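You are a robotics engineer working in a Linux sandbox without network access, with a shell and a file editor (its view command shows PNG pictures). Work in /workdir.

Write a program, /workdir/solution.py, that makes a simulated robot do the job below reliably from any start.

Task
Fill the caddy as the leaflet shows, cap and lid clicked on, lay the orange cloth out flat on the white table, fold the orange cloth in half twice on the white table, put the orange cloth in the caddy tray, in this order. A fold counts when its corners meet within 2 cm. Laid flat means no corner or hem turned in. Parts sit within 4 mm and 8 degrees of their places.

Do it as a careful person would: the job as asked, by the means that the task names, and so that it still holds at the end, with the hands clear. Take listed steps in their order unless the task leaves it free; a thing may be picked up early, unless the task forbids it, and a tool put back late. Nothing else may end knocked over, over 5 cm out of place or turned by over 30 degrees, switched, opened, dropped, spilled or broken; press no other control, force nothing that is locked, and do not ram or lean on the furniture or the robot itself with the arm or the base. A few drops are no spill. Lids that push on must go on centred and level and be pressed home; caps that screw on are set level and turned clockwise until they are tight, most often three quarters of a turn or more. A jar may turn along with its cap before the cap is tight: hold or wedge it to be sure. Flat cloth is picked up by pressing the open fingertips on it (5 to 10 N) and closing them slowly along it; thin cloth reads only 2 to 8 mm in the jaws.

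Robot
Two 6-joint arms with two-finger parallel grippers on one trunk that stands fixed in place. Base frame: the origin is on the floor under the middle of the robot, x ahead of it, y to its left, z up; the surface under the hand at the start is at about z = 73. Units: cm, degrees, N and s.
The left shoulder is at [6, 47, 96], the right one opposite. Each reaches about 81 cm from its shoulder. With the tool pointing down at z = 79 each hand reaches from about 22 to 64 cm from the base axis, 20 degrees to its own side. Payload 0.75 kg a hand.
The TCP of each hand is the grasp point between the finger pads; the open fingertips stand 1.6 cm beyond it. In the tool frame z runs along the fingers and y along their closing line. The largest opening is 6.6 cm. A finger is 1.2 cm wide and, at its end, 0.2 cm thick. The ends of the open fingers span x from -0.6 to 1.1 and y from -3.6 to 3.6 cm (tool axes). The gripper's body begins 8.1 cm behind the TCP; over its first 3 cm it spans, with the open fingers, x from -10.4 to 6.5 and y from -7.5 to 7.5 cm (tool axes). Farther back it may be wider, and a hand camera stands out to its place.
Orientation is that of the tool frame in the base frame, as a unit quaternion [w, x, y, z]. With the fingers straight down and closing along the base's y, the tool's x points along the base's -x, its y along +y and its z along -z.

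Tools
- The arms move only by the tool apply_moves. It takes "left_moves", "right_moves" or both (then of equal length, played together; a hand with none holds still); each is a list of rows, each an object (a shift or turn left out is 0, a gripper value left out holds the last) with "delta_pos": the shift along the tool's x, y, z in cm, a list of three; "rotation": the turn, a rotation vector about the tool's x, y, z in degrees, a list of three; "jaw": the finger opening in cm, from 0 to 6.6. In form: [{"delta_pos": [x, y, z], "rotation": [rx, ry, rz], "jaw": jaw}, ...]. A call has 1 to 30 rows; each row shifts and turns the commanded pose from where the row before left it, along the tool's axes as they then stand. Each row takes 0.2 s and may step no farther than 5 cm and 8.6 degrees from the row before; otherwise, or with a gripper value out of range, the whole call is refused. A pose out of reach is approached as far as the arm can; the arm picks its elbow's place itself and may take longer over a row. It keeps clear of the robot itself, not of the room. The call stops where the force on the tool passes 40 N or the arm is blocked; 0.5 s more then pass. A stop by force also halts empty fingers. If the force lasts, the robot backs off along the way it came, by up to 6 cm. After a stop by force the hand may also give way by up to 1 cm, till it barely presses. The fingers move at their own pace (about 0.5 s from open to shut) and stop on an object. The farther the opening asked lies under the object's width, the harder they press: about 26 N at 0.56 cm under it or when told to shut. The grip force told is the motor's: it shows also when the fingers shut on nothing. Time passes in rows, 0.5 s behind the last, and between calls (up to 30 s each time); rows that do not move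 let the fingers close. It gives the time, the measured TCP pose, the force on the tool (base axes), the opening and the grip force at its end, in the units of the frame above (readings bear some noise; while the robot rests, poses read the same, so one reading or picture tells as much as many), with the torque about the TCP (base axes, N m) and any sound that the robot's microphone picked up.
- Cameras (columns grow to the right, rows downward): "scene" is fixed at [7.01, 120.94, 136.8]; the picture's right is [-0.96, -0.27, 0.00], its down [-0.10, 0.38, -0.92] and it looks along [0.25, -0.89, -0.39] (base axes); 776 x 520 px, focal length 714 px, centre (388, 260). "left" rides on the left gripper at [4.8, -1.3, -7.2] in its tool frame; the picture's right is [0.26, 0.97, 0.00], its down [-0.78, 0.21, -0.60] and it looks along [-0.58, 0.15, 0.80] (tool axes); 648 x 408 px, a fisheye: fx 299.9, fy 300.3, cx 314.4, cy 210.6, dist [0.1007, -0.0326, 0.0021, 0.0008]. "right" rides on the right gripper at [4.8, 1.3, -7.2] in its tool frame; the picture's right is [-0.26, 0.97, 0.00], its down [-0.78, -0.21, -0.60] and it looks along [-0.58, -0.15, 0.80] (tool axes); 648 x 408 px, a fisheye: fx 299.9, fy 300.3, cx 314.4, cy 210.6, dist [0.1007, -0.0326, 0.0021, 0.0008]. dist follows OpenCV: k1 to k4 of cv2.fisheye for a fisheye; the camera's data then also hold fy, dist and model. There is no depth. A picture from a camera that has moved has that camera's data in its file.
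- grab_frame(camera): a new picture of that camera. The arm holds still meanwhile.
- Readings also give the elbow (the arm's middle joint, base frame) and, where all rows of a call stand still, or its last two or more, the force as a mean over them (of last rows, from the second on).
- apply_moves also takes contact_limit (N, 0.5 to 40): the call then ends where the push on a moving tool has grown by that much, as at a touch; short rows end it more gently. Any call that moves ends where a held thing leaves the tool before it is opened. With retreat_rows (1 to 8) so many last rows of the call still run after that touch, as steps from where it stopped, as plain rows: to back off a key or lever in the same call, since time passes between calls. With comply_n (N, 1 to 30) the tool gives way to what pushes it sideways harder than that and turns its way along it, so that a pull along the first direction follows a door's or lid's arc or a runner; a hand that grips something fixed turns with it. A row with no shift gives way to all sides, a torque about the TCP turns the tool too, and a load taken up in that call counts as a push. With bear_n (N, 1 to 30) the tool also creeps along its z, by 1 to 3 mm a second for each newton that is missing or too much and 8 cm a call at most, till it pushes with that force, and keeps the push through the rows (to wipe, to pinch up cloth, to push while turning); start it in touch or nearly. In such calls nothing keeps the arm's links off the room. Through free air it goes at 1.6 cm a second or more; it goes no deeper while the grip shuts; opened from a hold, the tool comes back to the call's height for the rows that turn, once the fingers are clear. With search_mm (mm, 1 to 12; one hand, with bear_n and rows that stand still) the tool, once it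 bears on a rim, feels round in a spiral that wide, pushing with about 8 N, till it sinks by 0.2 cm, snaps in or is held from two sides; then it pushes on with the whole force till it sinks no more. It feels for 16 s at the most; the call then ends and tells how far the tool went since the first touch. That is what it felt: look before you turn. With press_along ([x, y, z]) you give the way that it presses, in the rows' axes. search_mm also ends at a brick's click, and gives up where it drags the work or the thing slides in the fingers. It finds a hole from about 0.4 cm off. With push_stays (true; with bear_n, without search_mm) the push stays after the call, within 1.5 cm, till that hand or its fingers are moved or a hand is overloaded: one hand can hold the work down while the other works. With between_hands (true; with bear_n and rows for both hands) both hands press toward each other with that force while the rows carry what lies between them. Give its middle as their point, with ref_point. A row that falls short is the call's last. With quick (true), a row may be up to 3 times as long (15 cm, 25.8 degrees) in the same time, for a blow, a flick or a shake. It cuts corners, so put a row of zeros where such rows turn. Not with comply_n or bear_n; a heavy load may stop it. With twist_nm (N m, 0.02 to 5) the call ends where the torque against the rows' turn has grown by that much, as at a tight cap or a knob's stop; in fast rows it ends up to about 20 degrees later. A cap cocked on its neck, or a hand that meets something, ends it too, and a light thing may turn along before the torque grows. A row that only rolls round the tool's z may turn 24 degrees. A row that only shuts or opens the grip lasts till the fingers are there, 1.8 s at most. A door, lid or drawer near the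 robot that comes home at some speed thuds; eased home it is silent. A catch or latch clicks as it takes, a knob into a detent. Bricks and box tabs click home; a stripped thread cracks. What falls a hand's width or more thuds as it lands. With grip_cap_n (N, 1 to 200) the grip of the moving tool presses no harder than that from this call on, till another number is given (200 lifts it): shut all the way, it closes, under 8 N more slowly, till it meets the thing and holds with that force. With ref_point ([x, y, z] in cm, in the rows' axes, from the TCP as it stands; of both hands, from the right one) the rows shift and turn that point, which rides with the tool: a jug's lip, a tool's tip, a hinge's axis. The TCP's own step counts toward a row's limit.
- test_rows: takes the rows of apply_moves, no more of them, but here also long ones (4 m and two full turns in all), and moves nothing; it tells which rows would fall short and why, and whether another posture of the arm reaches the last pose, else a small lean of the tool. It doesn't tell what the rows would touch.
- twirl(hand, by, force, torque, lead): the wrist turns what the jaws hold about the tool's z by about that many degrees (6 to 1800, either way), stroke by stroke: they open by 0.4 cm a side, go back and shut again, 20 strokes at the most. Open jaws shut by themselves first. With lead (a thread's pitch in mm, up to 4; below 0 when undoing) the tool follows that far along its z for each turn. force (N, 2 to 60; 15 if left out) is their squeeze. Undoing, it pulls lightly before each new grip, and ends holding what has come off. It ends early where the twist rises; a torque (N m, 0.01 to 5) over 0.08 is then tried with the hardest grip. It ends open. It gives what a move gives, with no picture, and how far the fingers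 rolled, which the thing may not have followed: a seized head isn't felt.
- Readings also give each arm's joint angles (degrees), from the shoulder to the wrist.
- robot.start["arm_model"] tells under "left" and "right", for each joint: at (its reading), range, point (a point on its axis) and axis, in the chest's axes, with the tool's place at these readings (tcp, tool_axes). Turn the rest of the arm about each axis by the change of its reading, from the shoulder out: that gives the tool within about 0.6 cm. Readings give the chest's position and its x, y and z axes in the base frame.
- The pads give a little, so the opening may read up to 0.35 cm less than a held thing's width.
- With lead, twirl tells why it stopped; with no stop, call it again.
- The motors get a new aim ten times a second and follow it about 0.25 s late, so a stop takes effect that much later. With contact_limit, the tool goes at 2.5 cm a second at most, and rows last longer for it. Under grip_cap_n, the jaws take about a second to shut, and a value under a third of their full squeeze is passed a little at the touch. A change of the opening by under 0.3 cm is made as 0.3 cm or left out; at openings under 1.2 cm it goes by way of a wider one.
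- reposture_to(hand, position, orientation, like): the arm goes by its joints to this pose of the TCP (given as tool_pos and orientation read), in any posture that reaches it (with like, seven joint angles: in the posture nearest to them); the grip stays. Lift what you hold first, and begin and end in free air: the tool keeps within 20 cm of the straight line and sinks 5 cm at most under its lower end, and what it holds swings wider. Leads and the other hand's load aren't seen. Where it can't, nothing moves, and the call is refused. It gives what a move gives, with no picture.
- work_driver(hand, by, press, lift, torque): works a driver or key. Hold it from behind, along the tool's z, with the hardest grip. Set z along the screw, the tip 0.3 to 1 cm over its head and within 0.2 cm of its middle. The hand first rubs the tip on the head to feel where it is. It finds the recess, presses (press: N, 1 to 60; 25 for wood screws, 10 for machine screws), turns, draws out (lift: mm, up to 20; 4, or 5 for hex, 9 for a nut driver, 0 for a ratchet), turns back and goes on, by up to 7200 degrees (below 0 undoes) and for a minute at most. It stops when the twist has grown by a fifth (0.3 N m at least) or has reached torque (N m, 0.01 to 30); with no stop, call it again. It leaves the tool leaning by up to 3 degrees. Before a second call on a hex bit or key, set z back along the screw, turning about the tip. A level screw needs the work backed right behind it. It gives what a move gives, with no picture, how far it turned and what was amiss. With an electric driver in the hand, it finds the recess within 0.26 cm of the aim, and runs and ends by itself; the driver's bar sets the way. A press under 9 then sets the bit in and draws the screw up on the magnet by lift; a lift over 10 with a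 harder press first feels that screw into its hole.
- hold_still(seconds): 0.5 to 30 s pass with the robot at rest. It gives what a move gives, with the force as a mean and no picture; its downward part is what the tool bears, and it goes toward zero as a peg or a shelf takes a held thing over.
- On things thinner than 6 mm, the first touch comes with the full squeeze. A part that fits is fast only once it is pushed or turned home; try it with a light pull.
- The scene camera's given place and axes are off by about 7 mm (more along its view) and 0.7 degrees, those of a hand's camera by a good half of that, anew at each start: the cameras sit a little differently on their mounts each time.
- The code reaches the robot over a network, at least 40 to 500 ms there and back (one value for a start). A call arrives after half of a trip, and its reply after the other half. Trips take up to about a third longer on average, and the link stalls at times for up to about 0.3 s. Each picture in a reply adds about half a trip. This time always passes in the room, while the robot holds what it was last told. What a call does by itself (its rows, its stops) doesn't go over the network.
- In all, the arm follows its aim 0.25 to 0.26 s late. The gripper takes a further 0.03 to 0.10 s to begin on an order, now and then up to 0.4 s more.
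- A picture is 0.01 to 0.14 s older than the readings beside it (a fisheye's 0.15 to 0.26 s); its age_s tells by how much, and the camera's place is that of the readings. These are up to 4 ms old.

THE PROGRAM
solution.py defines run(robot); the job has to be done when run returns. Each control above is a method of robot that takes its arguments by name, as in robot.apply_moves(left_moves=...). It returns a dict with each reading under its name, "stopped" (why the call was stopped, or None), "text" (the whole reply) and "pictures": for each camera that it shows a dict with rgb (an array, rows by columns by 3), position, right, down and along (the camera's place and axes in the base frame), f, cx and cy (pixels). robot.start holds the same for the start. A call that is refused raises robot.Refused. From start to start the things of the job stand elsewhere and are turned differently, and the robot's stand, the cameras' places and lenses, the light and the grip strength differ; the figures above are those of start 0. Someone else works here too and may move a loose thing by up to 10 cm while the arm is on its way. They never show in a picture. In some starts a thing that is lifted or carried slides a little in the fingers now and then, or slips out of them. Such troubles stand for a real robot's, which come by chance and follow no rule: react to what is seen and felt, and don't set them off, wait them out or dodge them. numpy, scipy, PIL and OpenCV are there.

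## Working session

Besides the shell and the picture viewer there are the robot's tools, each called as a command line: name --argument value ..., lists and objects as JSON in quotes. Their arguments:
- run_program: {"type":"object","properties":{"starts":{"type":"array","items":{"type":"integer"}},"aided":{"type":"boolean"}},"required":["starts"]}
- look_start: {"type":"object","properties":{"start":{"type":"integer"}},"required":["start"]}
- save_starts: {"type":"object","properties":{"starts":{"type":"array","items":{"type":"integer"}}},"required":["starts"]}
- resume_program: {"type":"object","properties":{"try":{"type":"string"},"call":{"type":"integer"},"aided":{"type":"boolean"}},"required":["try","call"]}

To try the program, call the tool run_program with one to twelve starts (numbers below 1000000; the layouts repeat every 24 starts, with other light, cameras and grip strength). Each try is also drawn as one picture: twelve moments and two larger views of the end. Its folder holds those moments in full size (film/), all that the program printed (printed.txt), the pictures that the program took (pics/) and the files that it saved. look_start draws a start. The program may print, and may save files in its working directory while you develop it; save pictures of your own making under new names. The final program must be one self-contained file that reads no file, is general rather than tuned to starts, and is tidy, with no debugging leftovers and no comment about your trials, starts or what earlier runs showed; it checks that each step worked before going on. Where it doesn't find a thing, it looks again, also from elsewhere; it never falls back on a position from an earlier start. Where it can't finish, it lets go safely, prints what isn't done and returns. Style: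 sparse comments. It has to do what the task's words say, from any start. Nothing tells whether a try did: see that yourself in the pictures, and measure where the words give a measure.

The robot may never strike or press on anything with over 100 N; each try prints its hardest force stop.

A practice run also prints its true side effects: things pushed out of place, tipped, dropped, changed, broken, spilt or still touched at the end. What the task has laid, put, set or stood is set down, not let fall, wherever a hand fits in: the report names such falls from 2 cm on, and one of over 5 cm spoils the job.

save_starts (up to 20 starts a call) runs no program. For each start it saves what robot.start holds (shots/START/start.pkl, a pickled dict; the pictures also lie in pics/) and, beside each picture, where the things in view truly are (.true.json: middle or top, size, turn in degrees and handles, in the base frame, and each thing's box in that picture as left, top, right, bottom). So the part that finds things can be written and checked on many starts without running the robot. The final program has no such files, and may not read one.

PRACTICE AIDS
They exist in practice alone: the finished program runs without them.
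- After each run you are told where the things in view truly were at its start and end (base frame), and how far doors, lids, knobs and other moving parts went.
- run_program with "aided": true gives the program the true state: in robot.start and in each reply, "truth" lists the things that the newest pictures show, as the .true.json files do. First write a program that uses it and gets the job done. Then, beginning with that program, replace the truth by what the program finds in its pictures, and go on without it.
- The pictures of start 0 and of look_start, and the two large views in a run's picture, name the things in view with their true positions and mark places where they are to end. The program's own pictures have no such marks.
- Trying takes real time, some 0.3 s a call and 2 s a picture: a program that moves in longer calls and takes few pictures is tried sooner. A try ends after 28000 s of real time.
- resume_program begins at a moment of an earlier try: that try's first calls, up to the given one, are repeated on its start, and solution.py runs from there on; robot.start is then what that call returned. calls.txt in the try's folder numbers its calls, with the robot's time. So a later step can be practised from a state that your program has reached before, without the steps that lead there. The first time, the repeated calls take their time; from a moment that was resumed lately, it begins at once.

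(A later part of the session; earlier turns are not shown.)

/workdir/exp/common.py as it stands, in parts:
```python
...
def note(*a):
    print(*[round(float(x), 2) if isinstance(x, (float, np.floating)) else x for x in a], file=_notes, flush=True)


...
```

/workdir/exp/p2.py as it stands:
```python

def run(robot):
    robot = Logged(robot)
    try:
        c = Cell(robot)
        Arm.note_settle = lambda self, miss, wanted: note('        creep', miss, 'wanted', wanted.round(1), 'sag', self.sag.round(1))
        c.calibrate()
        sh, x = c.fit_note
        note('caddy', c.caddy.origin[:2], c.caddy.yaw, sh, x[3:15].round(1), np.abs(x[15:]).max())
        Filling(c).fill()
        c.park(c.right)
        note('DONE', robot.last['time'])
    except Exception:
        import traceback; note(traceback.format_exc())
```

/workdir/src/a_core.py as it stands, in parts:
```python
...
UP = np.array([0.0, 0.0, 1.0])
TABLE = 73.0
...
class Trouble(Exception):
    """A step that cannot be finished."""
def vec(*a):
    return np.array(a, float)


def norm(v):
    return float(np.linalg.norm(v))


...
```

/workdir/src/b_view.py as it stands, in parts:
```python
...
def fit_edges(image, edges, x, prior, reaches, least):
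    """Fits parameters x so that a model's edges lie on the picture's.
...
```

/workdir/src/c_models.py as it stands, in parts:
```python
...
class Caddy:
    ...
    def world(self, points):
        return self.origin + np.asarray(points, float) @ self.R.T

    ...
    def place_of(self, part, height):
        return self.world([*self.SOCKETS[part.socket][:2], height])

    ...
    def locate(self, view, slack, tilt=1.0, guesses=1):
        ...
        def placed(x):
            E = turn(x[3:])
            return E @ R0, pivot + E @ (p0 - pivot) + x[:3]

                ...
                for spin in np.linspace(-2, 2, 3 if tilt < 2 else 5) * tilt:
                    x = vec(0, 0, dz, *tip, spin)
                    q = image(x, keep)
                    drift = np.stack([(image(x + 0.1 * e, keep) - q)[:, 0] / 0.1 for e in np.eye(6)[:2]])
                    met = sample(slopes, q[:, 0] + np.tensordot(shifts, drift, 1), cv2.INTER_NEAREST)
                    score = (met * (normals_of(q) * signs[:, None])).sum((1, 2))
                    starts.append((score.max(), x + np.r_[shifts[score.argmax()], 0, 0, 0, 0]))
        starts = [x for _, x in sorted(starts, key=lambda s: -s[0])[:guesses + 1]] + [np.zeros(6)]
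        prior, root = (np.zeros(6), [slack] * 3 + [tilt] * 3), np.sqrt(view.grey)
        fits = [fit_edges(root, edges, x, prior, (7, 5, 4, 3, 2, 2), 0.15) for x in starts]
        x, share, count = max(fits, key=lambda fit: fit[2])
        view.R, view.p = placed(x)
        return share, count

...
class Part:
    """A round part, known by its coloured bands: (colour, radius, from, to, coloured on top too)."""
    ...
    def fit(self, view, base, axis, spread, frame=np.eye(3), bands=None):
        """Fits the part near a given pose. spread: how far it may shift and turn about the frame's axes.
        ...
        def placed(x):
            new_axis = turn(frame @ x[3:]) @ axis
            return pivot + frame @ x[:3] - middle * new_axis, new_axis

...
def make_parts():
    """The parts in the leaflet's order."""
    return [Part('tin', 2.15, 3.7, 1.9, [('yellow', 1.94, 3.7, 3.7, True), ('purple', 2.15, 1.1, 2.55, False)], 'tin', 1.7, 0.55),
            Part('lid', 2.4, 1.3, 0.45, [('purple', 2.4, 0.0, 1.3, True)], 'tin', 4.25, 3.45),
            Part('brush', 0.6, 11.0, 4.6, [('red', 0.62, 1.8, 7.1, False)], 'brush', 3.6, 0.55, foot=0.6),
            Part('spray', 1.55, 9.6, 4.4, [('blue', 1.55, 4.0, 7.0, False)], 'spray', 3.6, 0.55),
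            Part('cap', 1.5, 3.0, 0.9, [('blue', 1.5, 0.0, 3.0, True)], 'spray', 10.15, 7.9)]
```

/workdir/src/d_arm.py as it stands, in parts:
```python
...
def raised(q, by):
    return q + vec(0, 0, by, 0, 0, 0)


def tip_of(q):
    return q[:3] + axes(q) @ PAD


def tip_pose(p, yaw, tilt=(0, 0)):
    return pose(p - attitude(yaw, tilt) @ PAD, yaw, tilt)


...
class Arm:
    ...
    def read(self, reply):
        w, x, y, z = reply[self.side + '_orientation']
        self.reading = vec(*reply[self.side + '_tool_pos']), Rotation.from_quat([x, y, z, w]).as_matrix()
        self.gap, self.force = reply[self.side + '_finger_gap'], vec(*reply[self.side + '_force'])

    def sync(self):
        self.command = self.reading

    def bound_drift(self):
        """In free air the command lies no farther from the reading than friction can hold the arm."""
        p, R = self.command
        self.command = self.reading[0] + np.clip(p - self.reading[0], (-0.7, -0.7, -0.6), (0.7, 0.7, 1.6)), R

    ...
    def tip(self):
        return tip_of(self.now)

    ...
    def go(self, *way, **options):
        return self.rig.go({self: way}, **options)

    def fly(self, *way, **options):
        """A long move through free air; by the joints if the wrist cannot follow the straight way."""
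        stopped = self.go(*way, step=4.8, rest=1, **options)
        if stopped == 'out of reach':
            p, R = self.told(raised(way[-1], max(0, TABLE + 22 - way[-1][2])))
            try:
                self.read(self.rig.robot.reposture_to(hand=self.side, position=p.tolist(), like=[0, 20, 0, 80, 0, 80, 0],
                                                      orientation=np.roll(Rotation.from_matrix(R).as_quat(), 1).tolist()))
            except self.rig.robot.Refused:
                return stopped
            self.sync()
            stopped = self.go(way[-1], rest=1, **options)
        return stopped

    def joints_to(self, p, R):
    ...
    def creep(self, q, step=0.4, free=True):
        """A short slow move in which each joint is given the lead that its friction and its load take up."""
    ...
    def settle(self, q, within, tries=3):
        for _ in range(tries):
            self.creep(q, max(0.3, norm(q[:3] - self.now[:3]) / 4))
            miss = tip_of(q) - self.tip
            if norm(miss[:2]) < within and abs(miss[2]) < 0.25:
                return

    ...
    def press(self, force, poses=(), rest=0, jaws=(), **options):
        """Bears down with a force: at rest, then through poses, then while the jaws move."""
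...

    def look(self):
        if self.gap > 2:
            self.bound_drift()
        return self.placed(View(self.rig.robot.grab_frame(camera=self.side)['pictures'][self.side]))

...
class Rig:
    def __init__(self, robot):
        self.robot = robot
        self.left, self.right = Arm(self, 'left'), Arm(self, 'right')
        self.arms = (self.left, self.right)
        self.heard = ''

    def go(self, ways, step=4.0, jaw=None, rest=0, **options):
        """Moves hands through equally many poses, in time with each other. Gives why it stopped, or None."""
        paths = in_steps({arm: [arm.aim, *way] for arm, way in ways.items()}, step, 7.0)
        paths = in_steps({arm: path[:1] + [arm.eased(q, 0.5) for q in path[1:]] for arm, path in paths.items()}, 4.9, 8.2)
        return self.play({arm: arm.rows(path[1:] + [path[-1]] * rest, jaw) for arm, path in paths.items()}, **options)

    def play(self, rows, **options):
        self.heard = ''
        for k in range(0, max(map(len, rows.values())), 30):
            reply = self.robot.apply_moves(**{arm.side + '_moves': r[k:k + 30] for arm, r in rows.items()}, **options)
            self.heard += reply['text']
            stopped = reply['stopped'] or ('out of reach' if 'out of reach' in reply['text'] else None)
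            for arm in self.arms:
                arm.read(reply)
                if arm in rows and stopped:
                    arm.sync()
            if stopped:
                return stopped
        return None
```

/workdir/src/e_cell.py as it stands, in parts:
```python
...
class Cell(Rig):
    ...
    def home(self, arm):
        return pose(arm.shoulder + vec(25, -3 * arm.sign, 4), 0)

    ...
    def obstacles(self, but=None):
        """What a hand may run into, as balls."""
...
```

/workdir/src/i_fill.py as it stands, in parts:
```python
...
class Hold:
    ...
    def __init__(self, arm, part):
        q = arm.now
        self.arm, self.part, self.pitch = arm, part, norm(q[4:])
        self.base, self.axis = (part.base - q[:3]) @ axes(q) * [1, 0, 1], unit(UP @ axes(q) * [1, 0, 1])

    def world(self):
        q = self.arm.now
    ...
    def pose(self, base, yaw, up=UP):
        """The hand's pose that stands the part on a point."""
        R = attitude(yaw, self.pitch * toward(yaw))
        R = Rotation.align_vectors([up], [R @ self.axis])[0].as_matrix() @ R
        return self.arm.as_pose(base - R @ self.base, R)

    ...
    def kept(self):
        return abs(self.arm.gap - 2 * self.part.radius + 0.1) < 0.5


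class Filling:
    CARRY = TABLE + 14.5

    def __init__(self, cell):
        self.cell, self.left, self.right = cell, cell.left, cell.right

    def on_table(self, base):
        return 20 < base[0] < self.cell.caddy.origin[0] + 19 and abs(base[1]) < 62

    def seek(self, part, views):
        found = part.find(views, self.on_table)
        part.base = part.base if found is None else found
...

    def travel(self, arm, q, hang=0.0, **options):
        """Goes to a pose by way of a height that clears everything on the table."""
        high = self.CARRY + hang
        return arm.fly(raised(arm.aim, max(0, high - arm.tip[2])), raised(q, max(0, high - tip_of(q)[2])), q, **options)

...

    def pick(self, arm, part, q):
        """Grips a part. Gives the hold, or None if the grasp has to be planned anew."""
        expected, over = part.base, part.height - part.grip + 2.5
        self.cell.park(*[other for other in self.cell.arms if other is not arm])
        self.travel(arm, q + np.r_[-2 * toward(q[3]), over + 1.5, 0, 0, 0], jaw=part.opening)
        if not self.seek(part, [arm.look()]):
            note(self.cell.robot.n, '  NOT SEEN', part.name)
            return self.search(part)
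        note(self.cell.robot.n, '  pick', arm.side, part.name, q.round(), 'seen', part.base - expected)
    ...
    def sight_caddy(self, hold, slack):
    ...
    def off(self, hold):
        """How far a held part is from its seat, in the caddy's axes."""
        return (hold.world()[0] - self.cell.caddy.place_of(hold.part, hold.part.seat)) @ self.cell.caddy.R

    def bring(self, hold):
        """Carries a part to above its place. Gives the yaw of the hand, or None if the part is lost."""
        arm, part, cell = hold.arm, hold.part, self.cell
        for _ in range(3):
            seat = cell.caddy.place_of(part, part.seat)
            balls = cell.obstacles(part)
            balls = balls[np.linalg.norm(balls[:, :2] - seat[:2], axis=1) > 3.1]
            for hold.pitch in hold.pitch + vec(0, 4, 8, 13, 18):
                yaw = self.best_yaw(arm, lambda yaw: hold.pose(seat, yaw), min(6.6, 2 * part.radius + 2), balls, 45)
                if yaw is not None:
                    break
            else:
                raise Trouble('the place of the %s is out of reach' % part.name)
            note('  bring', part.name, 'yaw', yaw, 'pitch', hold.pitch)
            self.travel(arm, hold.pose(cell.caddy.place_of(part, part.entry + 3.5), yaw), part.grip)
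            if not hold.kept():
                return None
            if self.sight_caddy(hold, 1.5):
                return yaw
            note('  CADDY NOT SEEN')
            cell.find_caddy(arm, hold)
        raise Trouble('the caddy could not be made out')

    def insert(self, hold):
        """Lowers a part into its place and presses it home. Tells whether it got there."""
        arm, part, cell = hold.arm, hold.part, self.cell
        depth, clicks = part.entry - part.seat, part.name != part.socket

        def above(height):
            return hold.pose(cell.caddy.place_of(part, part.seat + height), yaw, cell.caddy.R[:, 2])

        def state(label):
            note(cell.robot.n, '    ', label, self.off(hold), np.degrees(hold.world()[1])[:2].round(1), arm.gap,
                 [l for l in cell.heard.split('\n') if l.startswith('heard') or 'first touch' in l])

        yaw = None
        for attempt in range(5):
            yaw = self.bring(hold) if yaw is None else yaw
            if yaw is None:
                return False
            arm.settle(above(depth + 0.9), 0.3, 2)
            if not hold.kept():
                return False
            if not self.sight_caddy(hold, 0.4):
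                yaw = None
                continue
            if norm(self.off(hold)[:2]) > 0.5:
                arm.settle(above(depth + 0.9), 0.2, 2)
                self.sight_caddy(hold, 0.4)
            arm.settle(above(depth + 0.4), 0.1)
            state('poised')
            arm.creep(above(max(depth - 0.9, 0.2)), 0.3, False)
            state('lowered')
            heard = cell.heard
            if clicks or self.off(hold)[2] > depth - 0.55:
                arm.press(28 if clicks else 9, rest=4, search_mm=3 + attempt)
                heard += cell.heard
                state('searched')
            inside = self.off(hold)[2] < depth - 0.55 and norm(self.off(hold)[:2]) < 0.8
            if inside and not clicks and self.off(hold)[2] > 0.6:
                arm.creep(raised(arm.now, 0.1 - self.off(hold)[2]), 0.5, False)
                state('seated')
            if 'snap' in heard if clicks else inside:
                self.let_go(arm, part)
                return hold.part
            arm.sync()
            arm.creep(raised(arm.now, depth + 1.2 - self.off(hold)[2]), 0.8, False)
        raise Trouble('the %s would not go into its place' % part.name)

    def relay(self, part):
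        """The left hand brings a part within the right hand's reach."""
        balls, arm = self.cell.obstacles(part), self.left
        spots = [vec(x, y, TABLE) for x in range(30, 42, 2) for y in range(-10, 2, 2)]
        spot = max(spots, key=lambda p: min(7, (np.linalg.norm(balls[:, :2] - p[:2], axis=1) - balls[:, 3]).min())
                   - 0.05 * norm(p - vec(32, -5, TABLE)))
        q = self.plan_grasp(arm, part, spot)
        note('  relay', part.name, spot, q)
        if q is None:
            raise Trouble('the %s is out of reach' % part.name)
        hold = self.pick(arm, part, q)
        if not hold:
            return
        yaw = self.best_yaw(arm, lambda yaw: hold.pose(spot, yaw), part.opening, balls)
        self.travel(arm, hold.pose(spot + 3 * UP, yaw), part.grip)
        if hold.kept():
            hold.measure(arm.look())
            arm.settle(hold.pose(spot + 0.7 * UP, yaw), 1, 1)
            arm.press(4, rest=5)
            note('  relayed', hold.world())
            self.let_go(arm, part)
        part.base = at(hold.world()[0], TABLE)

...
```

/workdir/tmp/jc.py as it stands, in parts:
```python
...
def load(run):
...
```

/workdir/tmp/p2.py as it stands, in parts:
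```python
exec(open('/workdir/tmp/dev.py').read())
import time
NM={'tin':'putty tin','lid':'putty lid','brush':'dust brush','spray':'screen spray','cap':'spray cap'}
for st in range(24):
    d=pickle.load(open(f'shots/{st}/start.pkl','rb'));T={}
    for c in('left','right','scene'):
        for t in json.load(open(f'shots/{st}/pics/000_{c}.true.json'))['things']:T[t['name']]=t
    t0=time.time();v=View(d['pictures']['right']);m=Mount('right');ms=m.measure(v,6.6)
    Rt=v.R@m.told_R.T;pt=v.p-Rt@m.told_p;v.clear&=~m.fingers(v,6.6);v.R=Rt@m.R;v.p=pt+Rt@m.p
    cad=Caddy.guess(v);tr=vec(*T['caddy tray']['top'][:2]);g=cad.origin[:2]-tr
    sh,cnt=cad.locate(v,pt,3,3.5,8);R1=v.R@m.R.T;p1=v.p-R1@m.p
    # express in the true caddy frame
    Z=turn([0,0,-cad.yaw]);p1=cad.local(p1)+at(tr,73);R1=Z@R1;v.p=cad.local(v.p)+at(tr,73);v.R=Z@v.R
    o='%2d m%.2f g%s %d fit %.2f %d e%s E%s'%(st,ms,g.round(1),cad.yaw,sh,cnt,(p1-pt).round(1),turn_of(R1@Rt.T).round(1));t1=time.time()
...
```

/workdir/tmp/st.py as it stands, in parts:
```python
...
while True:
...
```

View /workdir/tmp/m.png

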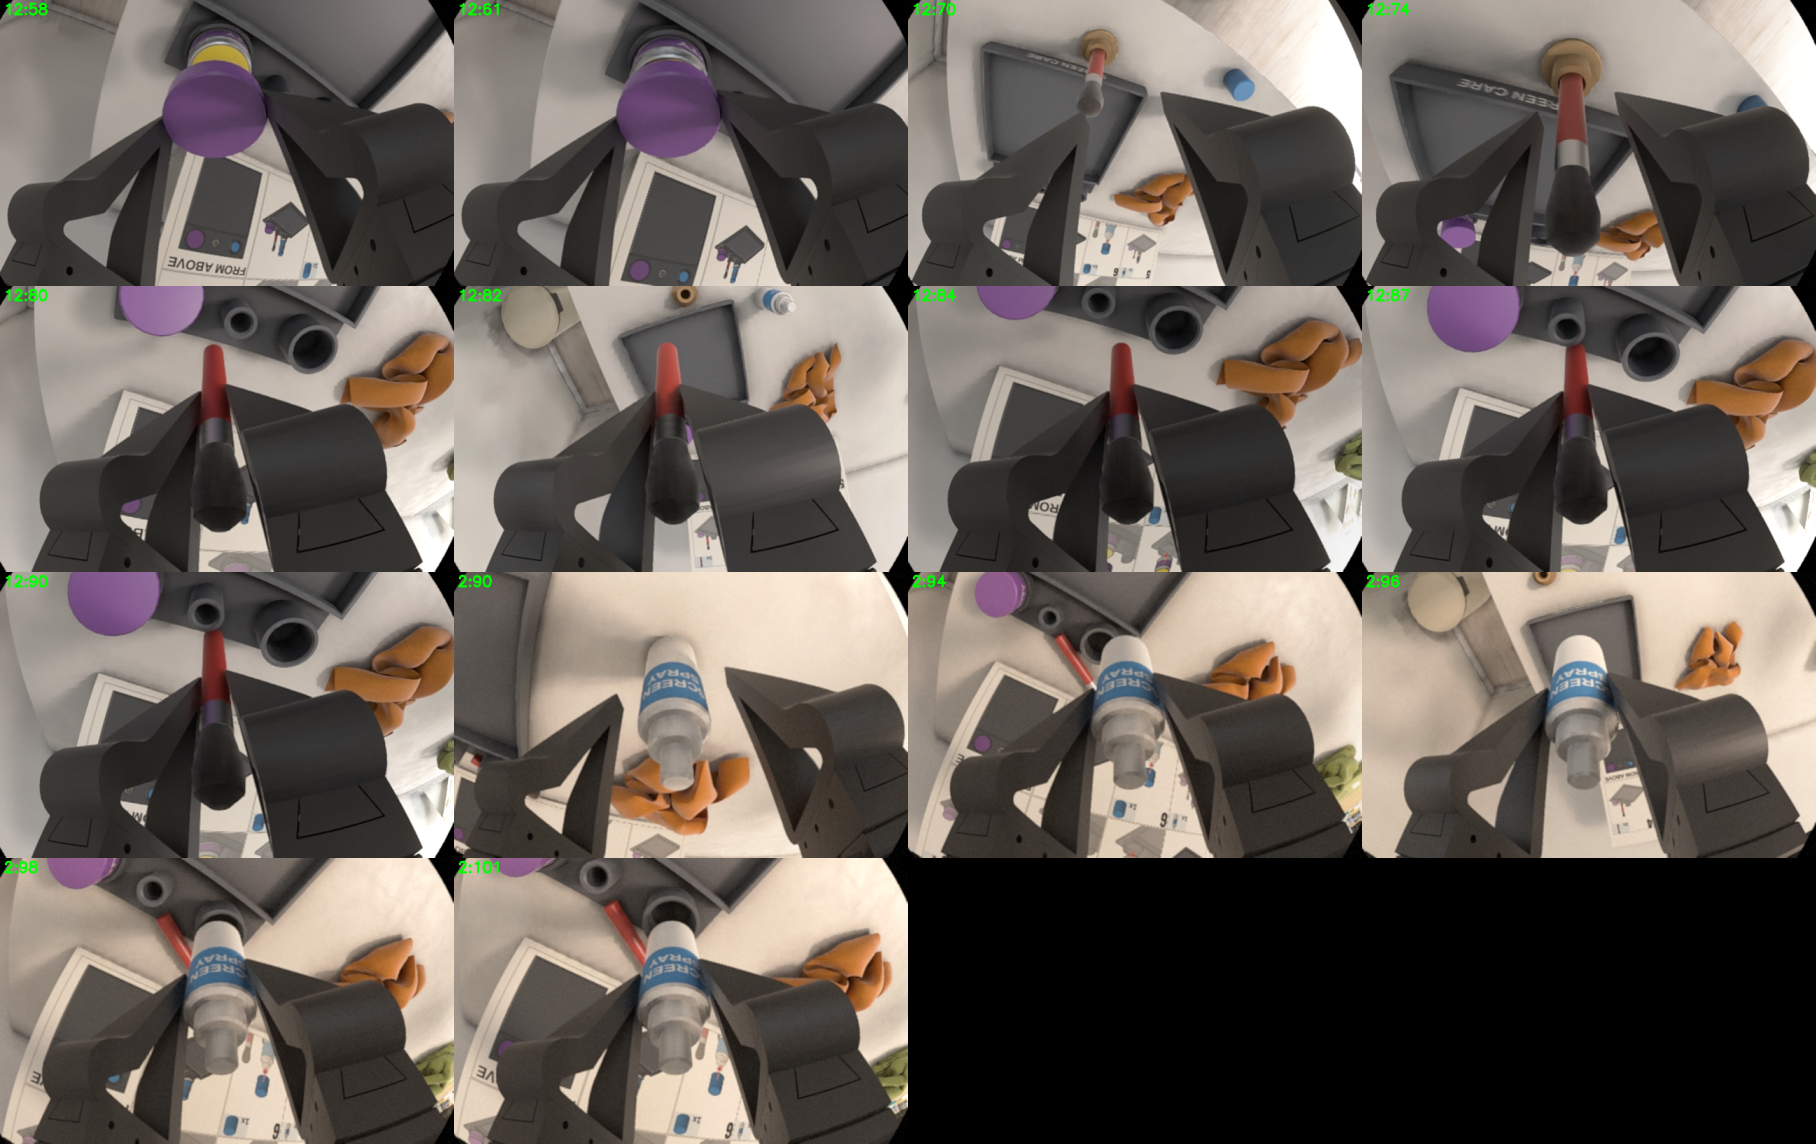

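```bash
cd /workdir && cat > tmp/tr.py <<'E'
import sys,pickle,numpy as np
# usage: tr.py run lo hi [side]
f=open('runs/'+sys.argv[1]+'/log.pkl','rb'); lo,hi=map(int,sys.argv[2:4]); side=sys.argv[4] if len(sys.argv)>4 else 'right'
while True:
    try: n,name,kw,r,t=pickle.load(f)
    except EOFError: break
    if lo<=n<=hi:
        T={t['name']:t for t in r.get('truth') or []}
        g=lambda k:np.round(T[k].get('centre') or T[k].get('top'),1).tolist() if k in T else ''
        print(n,name[:5],{k[:6]:(len(v) if 'moves' in k else v) for k,v in kw.items() if k!='press_along'},r.get(side+'_tool_pos'),r.get(side+'_finger_gap'),r.get(side+'_force'),[l[:260] for l in r['text'].split('\n') if l.startswith(('heard','stopped')) or 'reach' in l],*[g(k) for k in sys.argv[5:]])
E
python3 tmp/tr.py 029_start12 63 70 right 'caddy tray' 'putty tin' 'putty lid'; python3 tmp/st.py 029_start2; python3 tmp/st.py 029_start5; python3 tmp/st.py 029_start13 | grep reach;  grep -A6 "66      searched" runs/029_start12/notes.txt
```

```text
63 apply {'right_': 4} [62.95, -30.68, 78.63] 4.66 [0.1, 0.0, 5.0] [] [50.3, -25.0, 73.6] [62.7, -30.7, 75.4] [62.8, -30.7, 77.5]
64 apply {'right_': 3} [62.92, -30.71, 78.46] 4.66 [-6.5, -1.7, 5.2] [] [50.3, -25.0, 73.6] [62.7, -30.7, 75.5] [62.8, -30.7, 77.3]
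65 apply {'right_': 6} [62.91, -30.7, 78.2] 4.66 [-3.5, -0.4, 12.3] ['heard: snap'] [50.4, -25.0, 73.6] [62.7, -30.7, 75.5] [62.8, -30.7, 77.1]
66 apply {'right_': 4, 'bear_n': 28, 'search': 3} [62.79, -30.61, 78.2] 4.66 [-9.9, -9.6, 12.4] [] [50.3, -24.9, 73.6] [62.6, -30.6, 75.5] [62.6, -30.6, 77.1]
67 apply {'right_': 3} [62.13, -28.33, 77.67] 6.59 [-0.7, -4.1, 3.4] [] [49.7, -24.3, 73.6] [62.1, -29.6, 75.5] [62.1, -29.5, 77.1]
68 apply {'right_': 5} [60.78, -25.6, 78.66] 6.59 [0.5, -0.7, -2.0] [] [48.4, -23.0, 73.6] [60.9, -27.2, 76.0] [60.5, -26.9, 77.5]
69 apply {'right_': 11} [33.75, -20.81, 88.61] 3.81 [4.4, 1.1, 0.0] [] [48.3, -22.9, 73.6] [60.9, -27.3, 76.1] [60.4, -27.0, 77.6]
70 grab_ {'camera': 'right'} None None None [] [48.3, -22.9, 73.6] [60.9, -27.3, 76.1] [60.4, -27.0, 77.6]
28 stopped in row 4 (right hand): it sank and bears again, or is held from two sides; the commanded pose is now the measured one [9.4, 51.6, 0.0, 64.5, 6.3, 52.9, -14.1] [62.96, -35.85, 77.22]
42 stopped in row 13 (right hand): the held thing left the tool; the commanded pose is now the measured one [11.6, 40.6, 0.0, 59.5, 6.7, 70.4, -26.8] [61.31, -33.4, 90.03]
62 stopped in row 4 (right hand): it sank and bears again, or is held from two sides; the commanded pose is now the measured one [11.8, 54.2, 0.0, 59.8, -3.3, 57.8, 52.1] [63.04, -36.02, 76.78]
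93 an: row 8 (row 8: the arm is stretched; short by 2.1 cm and 1.0 degrees) [22.0, 60.5, 0.0, 16.4, 6.0, 96.1, -23.3] [61.49, -22.32, 92.73]
48 stopped in row 4 (right hand): it sank and bears again, or is held from two sides; the commanded pose is now the measured one [21.1, 50.0, 0.0, 68.9, 6.2, 51.6, -27.8] [58.04, -25.13, 76.63]
83 an: row 8 (row 8: the arm is stretched; short by 2.5 cm and 1.0 degrees) [33.9, 60.5, 0.0, 17.6, 3.9, 97.4, -20.6] [55.0, -12.4, 91.92]
127 stopped in row 4 (right hand): it sank and bears again, or is held from two sides; the commanded pose is now the measured one [31.2, 57.1, 0.0, 41.9, 6.0, 69.9, -26.1] [57.96, -13.29, 83.09]
66      searched [-0.08  0.21  0.94] [-0.6  1. ] 4.66 ['the right tool went since the first touch: [-0.14, 0.14, 0.01]']
        creep [ 1.43 -2.74  2.39] wanted [-0.  -3.  -0.8 -0.1  3.7  0.2] sag [-1.1 -1.1  0.5 -0.6  0.2 -0.4]
70   pick right brush [ 37. -21.  80.  40.   8.   7.] seen [-0.27 -0.29 -0.01]
        creep [0.49 0.01 0.53] wanted [ -1.4   9.    4.8  -0.9 -14.5   1.5] sag [-1.1 -1.1  0.  -1.1  0.5  1.1]
        creep [ 0.22 -0.14 -0.02] wanted [-0.3 -0.5 -0.6 -0.6  0.7  2.6] sag [-1.1 -0.9 -0.4 -1.1  0.9  1.1]
     close 0.76 [-0.21 -0.19  0.49] miss [ 0.   -0.33  0.17]
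        creep [-0.35 -0.11 -0.08] wanted [-0.2 -0.4  0.3 -0.5  0.4  1.6] sag [-0.8 -1.1  0.7 -1.1  0.2  1.1]
```

```bash
cd /workdir && python3 - <<'E'
import pickle
def show(run,ns):
    f=open(f'runs/{run}/log.pkl','rb')
    while True:
        try: n,name,kw,r,t=pickle.load(f)
        except EOFError: break
        if n in ns: print(n,[l for l in r['text'].split('\n') if not l.startswith(('left_','truth','chest','right_f','right_gr','right_e','right_o'))][:9], list(r.keys()) if n==ns[0] else '')
show('029_start12',[65,66]); show('029_start5',[68,69]); show('027_start1',[30,31,86])
E
```

```text
65 ['time: 123.2', 'right_tool_pos: [62.91, -30.7, 78.2]', 'right_joint angles: [14.3, 58.5, 0.0, 48.0, 5.2, 68.6, -34.5]', "right joints allow a turn about the tool's z of: [210.0, -140.0]", 'heard: snap'] ['stopped', 'text', 'time', 'left_tool_pos', 'left_orientation', 'left_force', 'left_ft_torque', 'left_finger_gap', 'left_grasp_force', 'left_joint angles', 'left_elbow', 'right_tool_pos', 'right_orientation', 'right_force', 'right_ft_torque', 'right_finger_gap', 'right_grasp_force', 'right_joint angles', 'right_elbow', "right joints allow a turn about the tool's z of", 'chest position', 'chest axes', 'heard', 'truth', 'pictures']
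66 ['time: 140.2', 'right_tool_pos: [62.79, -30.61, 78.2]', 'right_mean force: [-0.41, -2.4, 9.41]', 'right_joint angles: [15.0, 58.5, 0.0, 48.0, 3.4, 68.9, -29.8]', "right joints allow a turn about the tool's z of: [200.0, -140.0]", 'the right tool went since the first touch: [-0.14, 0.14, 0.01]'] 
68 ['time: 118.5', 'right_tool_pos: [57.86, -19.48, 82.93]', 'right_joint angles: [27.6, 43.7, 0.0, 69.1, 1.2, 49.8, -9.7]', "right joints allow a turn about the tool's z of: [180.0, -160.0]"] ['stopped', 'text', 'time', 'left_tool_pos', 'left_orientation', 'left_force', 'left_ft_torque', 'left_finger_gap', 'left_grasp_force', 'left_joint angles', 'left_elbow', 'right_tool_pos', 'right_orientation', 'right_force', 'right_ft_torque', 'right_finger_gap', 'right_grasp_force', 'right_joint angles', 'right_elbow', "right joints allow a turn about the tool's z of", 'chest position', 'chest axes', 'truth', 'pictures']
69 ['time: 135.4', 'right_tool_pos: [57.65, -19.67, 82.53]', 'right_mean force: [-0.41, 0.2, 9.07]', 'right_joint angles: [27.5, 43.0, 0.0, 71.4, 1.5, 47.3, -11.3]', "right joints allow a turn about the tool's z of: [180.0, -160.0]", 'the right tool went since the first touch: [-0.21, -0.17, -0.4]'] 
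30 ['taken'] ['stopped', 'text', 'taken', 'truth', 'pictures']
31 ['time: 47.4', 'right_tool_pos: [57.8, -40.69, 77.2]', 'right_mean force: [-7.4, -1.2, 5.36]', 'right_joint angles: [6.1, 41.9, 0.0, 83.7, 3.1, 44.9, -16.1]', "right joints allow a turn about the tool's z of: [190.0, -160.0]"] 
86 ['time: 98.3', 'right_tool_pos: [58.32, -40.79, 78.97]', 'right_mean force: [-2.46, -0.33, 3.6]', 'right_joint angles: [6.2, 41.3, 0.0, 80.6, 2.1, 49.6, -15.1]', "right joints allow a turn about the tool's z of: [190.0, -160.0]"] 
```

```bash
cd /workdir && python3 - <<'E'
s=open('src/c_models.py').read()
s=s.replace("prior, root = (np.zeros(6), [slack] * 3 + [tilt] * 3), np.sqrt(view.grey)","spread, root = vec(slack, slack, 0.6 * slack, tilt, tilt, tilt), np.sqrt(view.grey)")
s=s.replace("fits = [fit_edges(root, edges, x, prior, (7, 5, 4, 3, 2, 2), 0.15) for x in starts]","fits = [fit_edges(root, edges, x, (np.zeros(6), spread), (7, 5, 4, 3, 2, 2), 0.15) for x in starts]")
s=s.replace("max(fits, key=lambda fit: fit[2])\n        view.R, view.p = placed(x)","max(fits, key=lambda fit: fit[2] - 2.5 * norm(fit[0] / spread) ** 2)\n        view.R, view.p = placed(x)")
s=s.replace("[('red', 0.62, 1.8, 7.1, False)], 'brush', 3.6, 0.55, foot=0.6)","[('red', 0.62, 1.8, 7.1, False)], 'brush', 3.6, 0.55, foot=0.6)")
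s=s.replace("Part('lid', 2.4, 1.3, 0.45,","Part('lid', 2.4, 1.3, 0.35,")
open('src/c_models.py','w').write(s)

s=open('src/d_arm.py').read()
s=s.replace('''    def look(self):
''','''    def unload(self):
        """Ends a push: the stop at a touch makes the robot take the measured pose as its command."""
        self.rig.play({self: [{'delta_pos': (-0.3 * UP @ self.command[1]).tolist()}] * 8}, contact_limit=0.5)
        self.sync()

    def look(self):
''')
s=s.replace('''            stopped = self.go(way[-1], rest=1, **options)
        return stopped''','''            stopped = self.go(way[-1], rest=1, **options)
        self.bound_drift()
        return stopped''')
open('src/d_arm.py','w').write(s)

s=open('src/i_fill.py').read()
s=s.replace('''        self.arm, self.part, self.pitch = arm, part, norm(q[4:])
''','''        self.arm, self.part, self.pitch = arm, part, norm(q[4:])
        if part.foot:
            part.bands, part.foot = [(*part.bands[0][:2], 0.0, *part.bands[0][3:])], 0.0
''')
a=s.index("    def travel(self"); b=s.index("    def pick(self")
s=s[:a]+'''    def travel(self, arm, q, part=None, **options):
        """Goes to a pose above everything on the way. A held part is carried no higher than need be."""
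        high = TABLE + 14.5
        if part:
            balls, path = self.cell.obstacles(part), np.linspace(arm.tip, tip_of(q), 20)
            near = np.linalg.norm(balls[:, None, :2] - path[:, :2], axis=2).min(1) - balls[:, 3] < 6
            high = min(high, (balls[near, 2] + balls[near, 3]).max(initial=TABLE + 4) + 2.5) + part.grip
        return arm.fly(raised(arm.aim, max(0, high - arm.tip[2])), raised(q, max(0, high - tip_of(q)[2])), q, **options)

    def let_go(self, arm, part):
        arm.go(raised(arm.aim, 0.2), jaw=min(6.6, 2 * part.radius + 2), rest=2)
        arm.creep(raised(arm.now, part.height - part.grip + 2.5), 1.5, False)

'''+s[b:]
s=s.replace('''class Filling:
    CARRY = TABLE + 14.5

''','''class Filling:
''')
s=s.replace("yaw), part.grip)","yaw), part)")
a=s.index("    def insert(self"); b=s.index("    def relay(self")
s=s[:a]+'''    def insert(self, hold):
        """Lowers a part into its place and presses it home. Tells whether it got there."""
        arm, part, cell = hold.arm, hold.part, self.cell
        depth, clicks = part.entry - part.seat, part.name != part.socket
        sunk = max(depth - 1.3, 0.1)

        def above(height):
            return hold.pose(cell.caddy.place_of(part, part.seat + height), yaw, cell.caddy.R[:, 2])

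        def inside():
            return self.off(hold)[2] < sunk + 0.45 and norm(self.off(hold)[:2]) < 0.9 and hold.kept()

        def state(label):
            note(cell.robot.n, '    ', label, self.off(hold), np.degrees(hold.world()[1])[:2].round(1), arm.gap, arm.force.round(),
                 [l[-20:] for l in cell.heard.split('\\n') if l.startswith('heard') or 'first touch' in l])

        yaw = None
        for attempt in range(6):
            yaw = self.bring(hold) if yaw is None else yaw
            if yaw is None:
                return False
            arm.settle(above(depth + 1.0), 0.3, 2)
            if not hold.kept():
                return False
            if not self.sight_caddy(hold, 0.4):
                yaw = None
                continue
            if norm(self.off(hold)[:2]) > 0.5:
                arm.settle(above(depth + 1.0), 0.2, 2)
                self.sight_caddy(hold, 0.4)
            arm.settle(above(depth + 0.4), 0.1)
            state('poised')
            cell.clicked = False
            arm.creep(above(sunk), 0.3, False)
            state('lowered')
            if not inside() and not cell.clicked:
                if not arm.press(9, rest=4, search_mm=3 + attempt // 2):
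                    arm.unload()
                state('searched')
            if inside() and not clicks and self.off(hold)[2] > 0.6:
                arm.creep(raised(arm.now, 0.1 - self.off(hold)[2]), 0.5, False)
                state('seated')
            elif inside() and clicks and not cell.clicked:
                arm.creep(raised(arm.now, -0.9 - self.off(hold)[2]), 0.3, False)
                state('pushed')
                arm.unload()
            if cell.clicked or self.off(hold)[2] < 1.2 and inside():
                self.let_go(arm, part)
                return not clicks or cell.clicked or self.press_home(part, above(0))
            arm.creep(raised(arm.now, depth + 1.3 - self.off(hold)[2]), 0.8, False)
        raise Trouble('the %s would not go into its place' % part.name)

    def press_home(self, part, q):
        """Presses on top of a lid or cap with both fingertips. Tells whether it clicked."""
        arm = self.right
        top = tip_pose(self.cell.caddy.place_of(part, part.seat + part.height), q[3], q[4:])
        arm.go(raised(top, 2.5), jaw=1.2 * part.radius, rest=1)
        arm.settle(raised(top, 1.1), 0.2)
        arm.creep(raised(top, -0.5), 0.4, False)
        if not self.cell.clicked:
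            arm.press(28, rest=5)
        note(self.cell.robot.n, '    pressed home', self.cell.clicked, arm.tip - tip_of(top))
        arm.unload()
        arm.creep(raised(arm.now, 3), 1.5, False)
        return self.cell.clicked

'''+s[b:]
s=s.replace('''            arm.press(4, rest=5)
''','''            arm.creep(hold.pose(spot - 0.4 * UP, yaw), 0.4, False)
''')
open('src/i_fill.py','w').write(s)
s=open('src/d_arm.py').read()
s=s.replace("        self.heard = ''\n\n    def go","        self.heard, self.clicked = '', False\n\n    def go")
s=s.replace("            self.heard += reply['text']\n","            self.heard += reply['text']\n            self.clicked |= any(word in str(reply.get('heard')) for word in ('snap', 'click'))\n")
open('src/d_arm.py','w').write(s)
E
./mk.sh src/[a-e]_*.py src/i_fill.py exp/common.py exp/p2.py
```

```text
1361 solution.py
```

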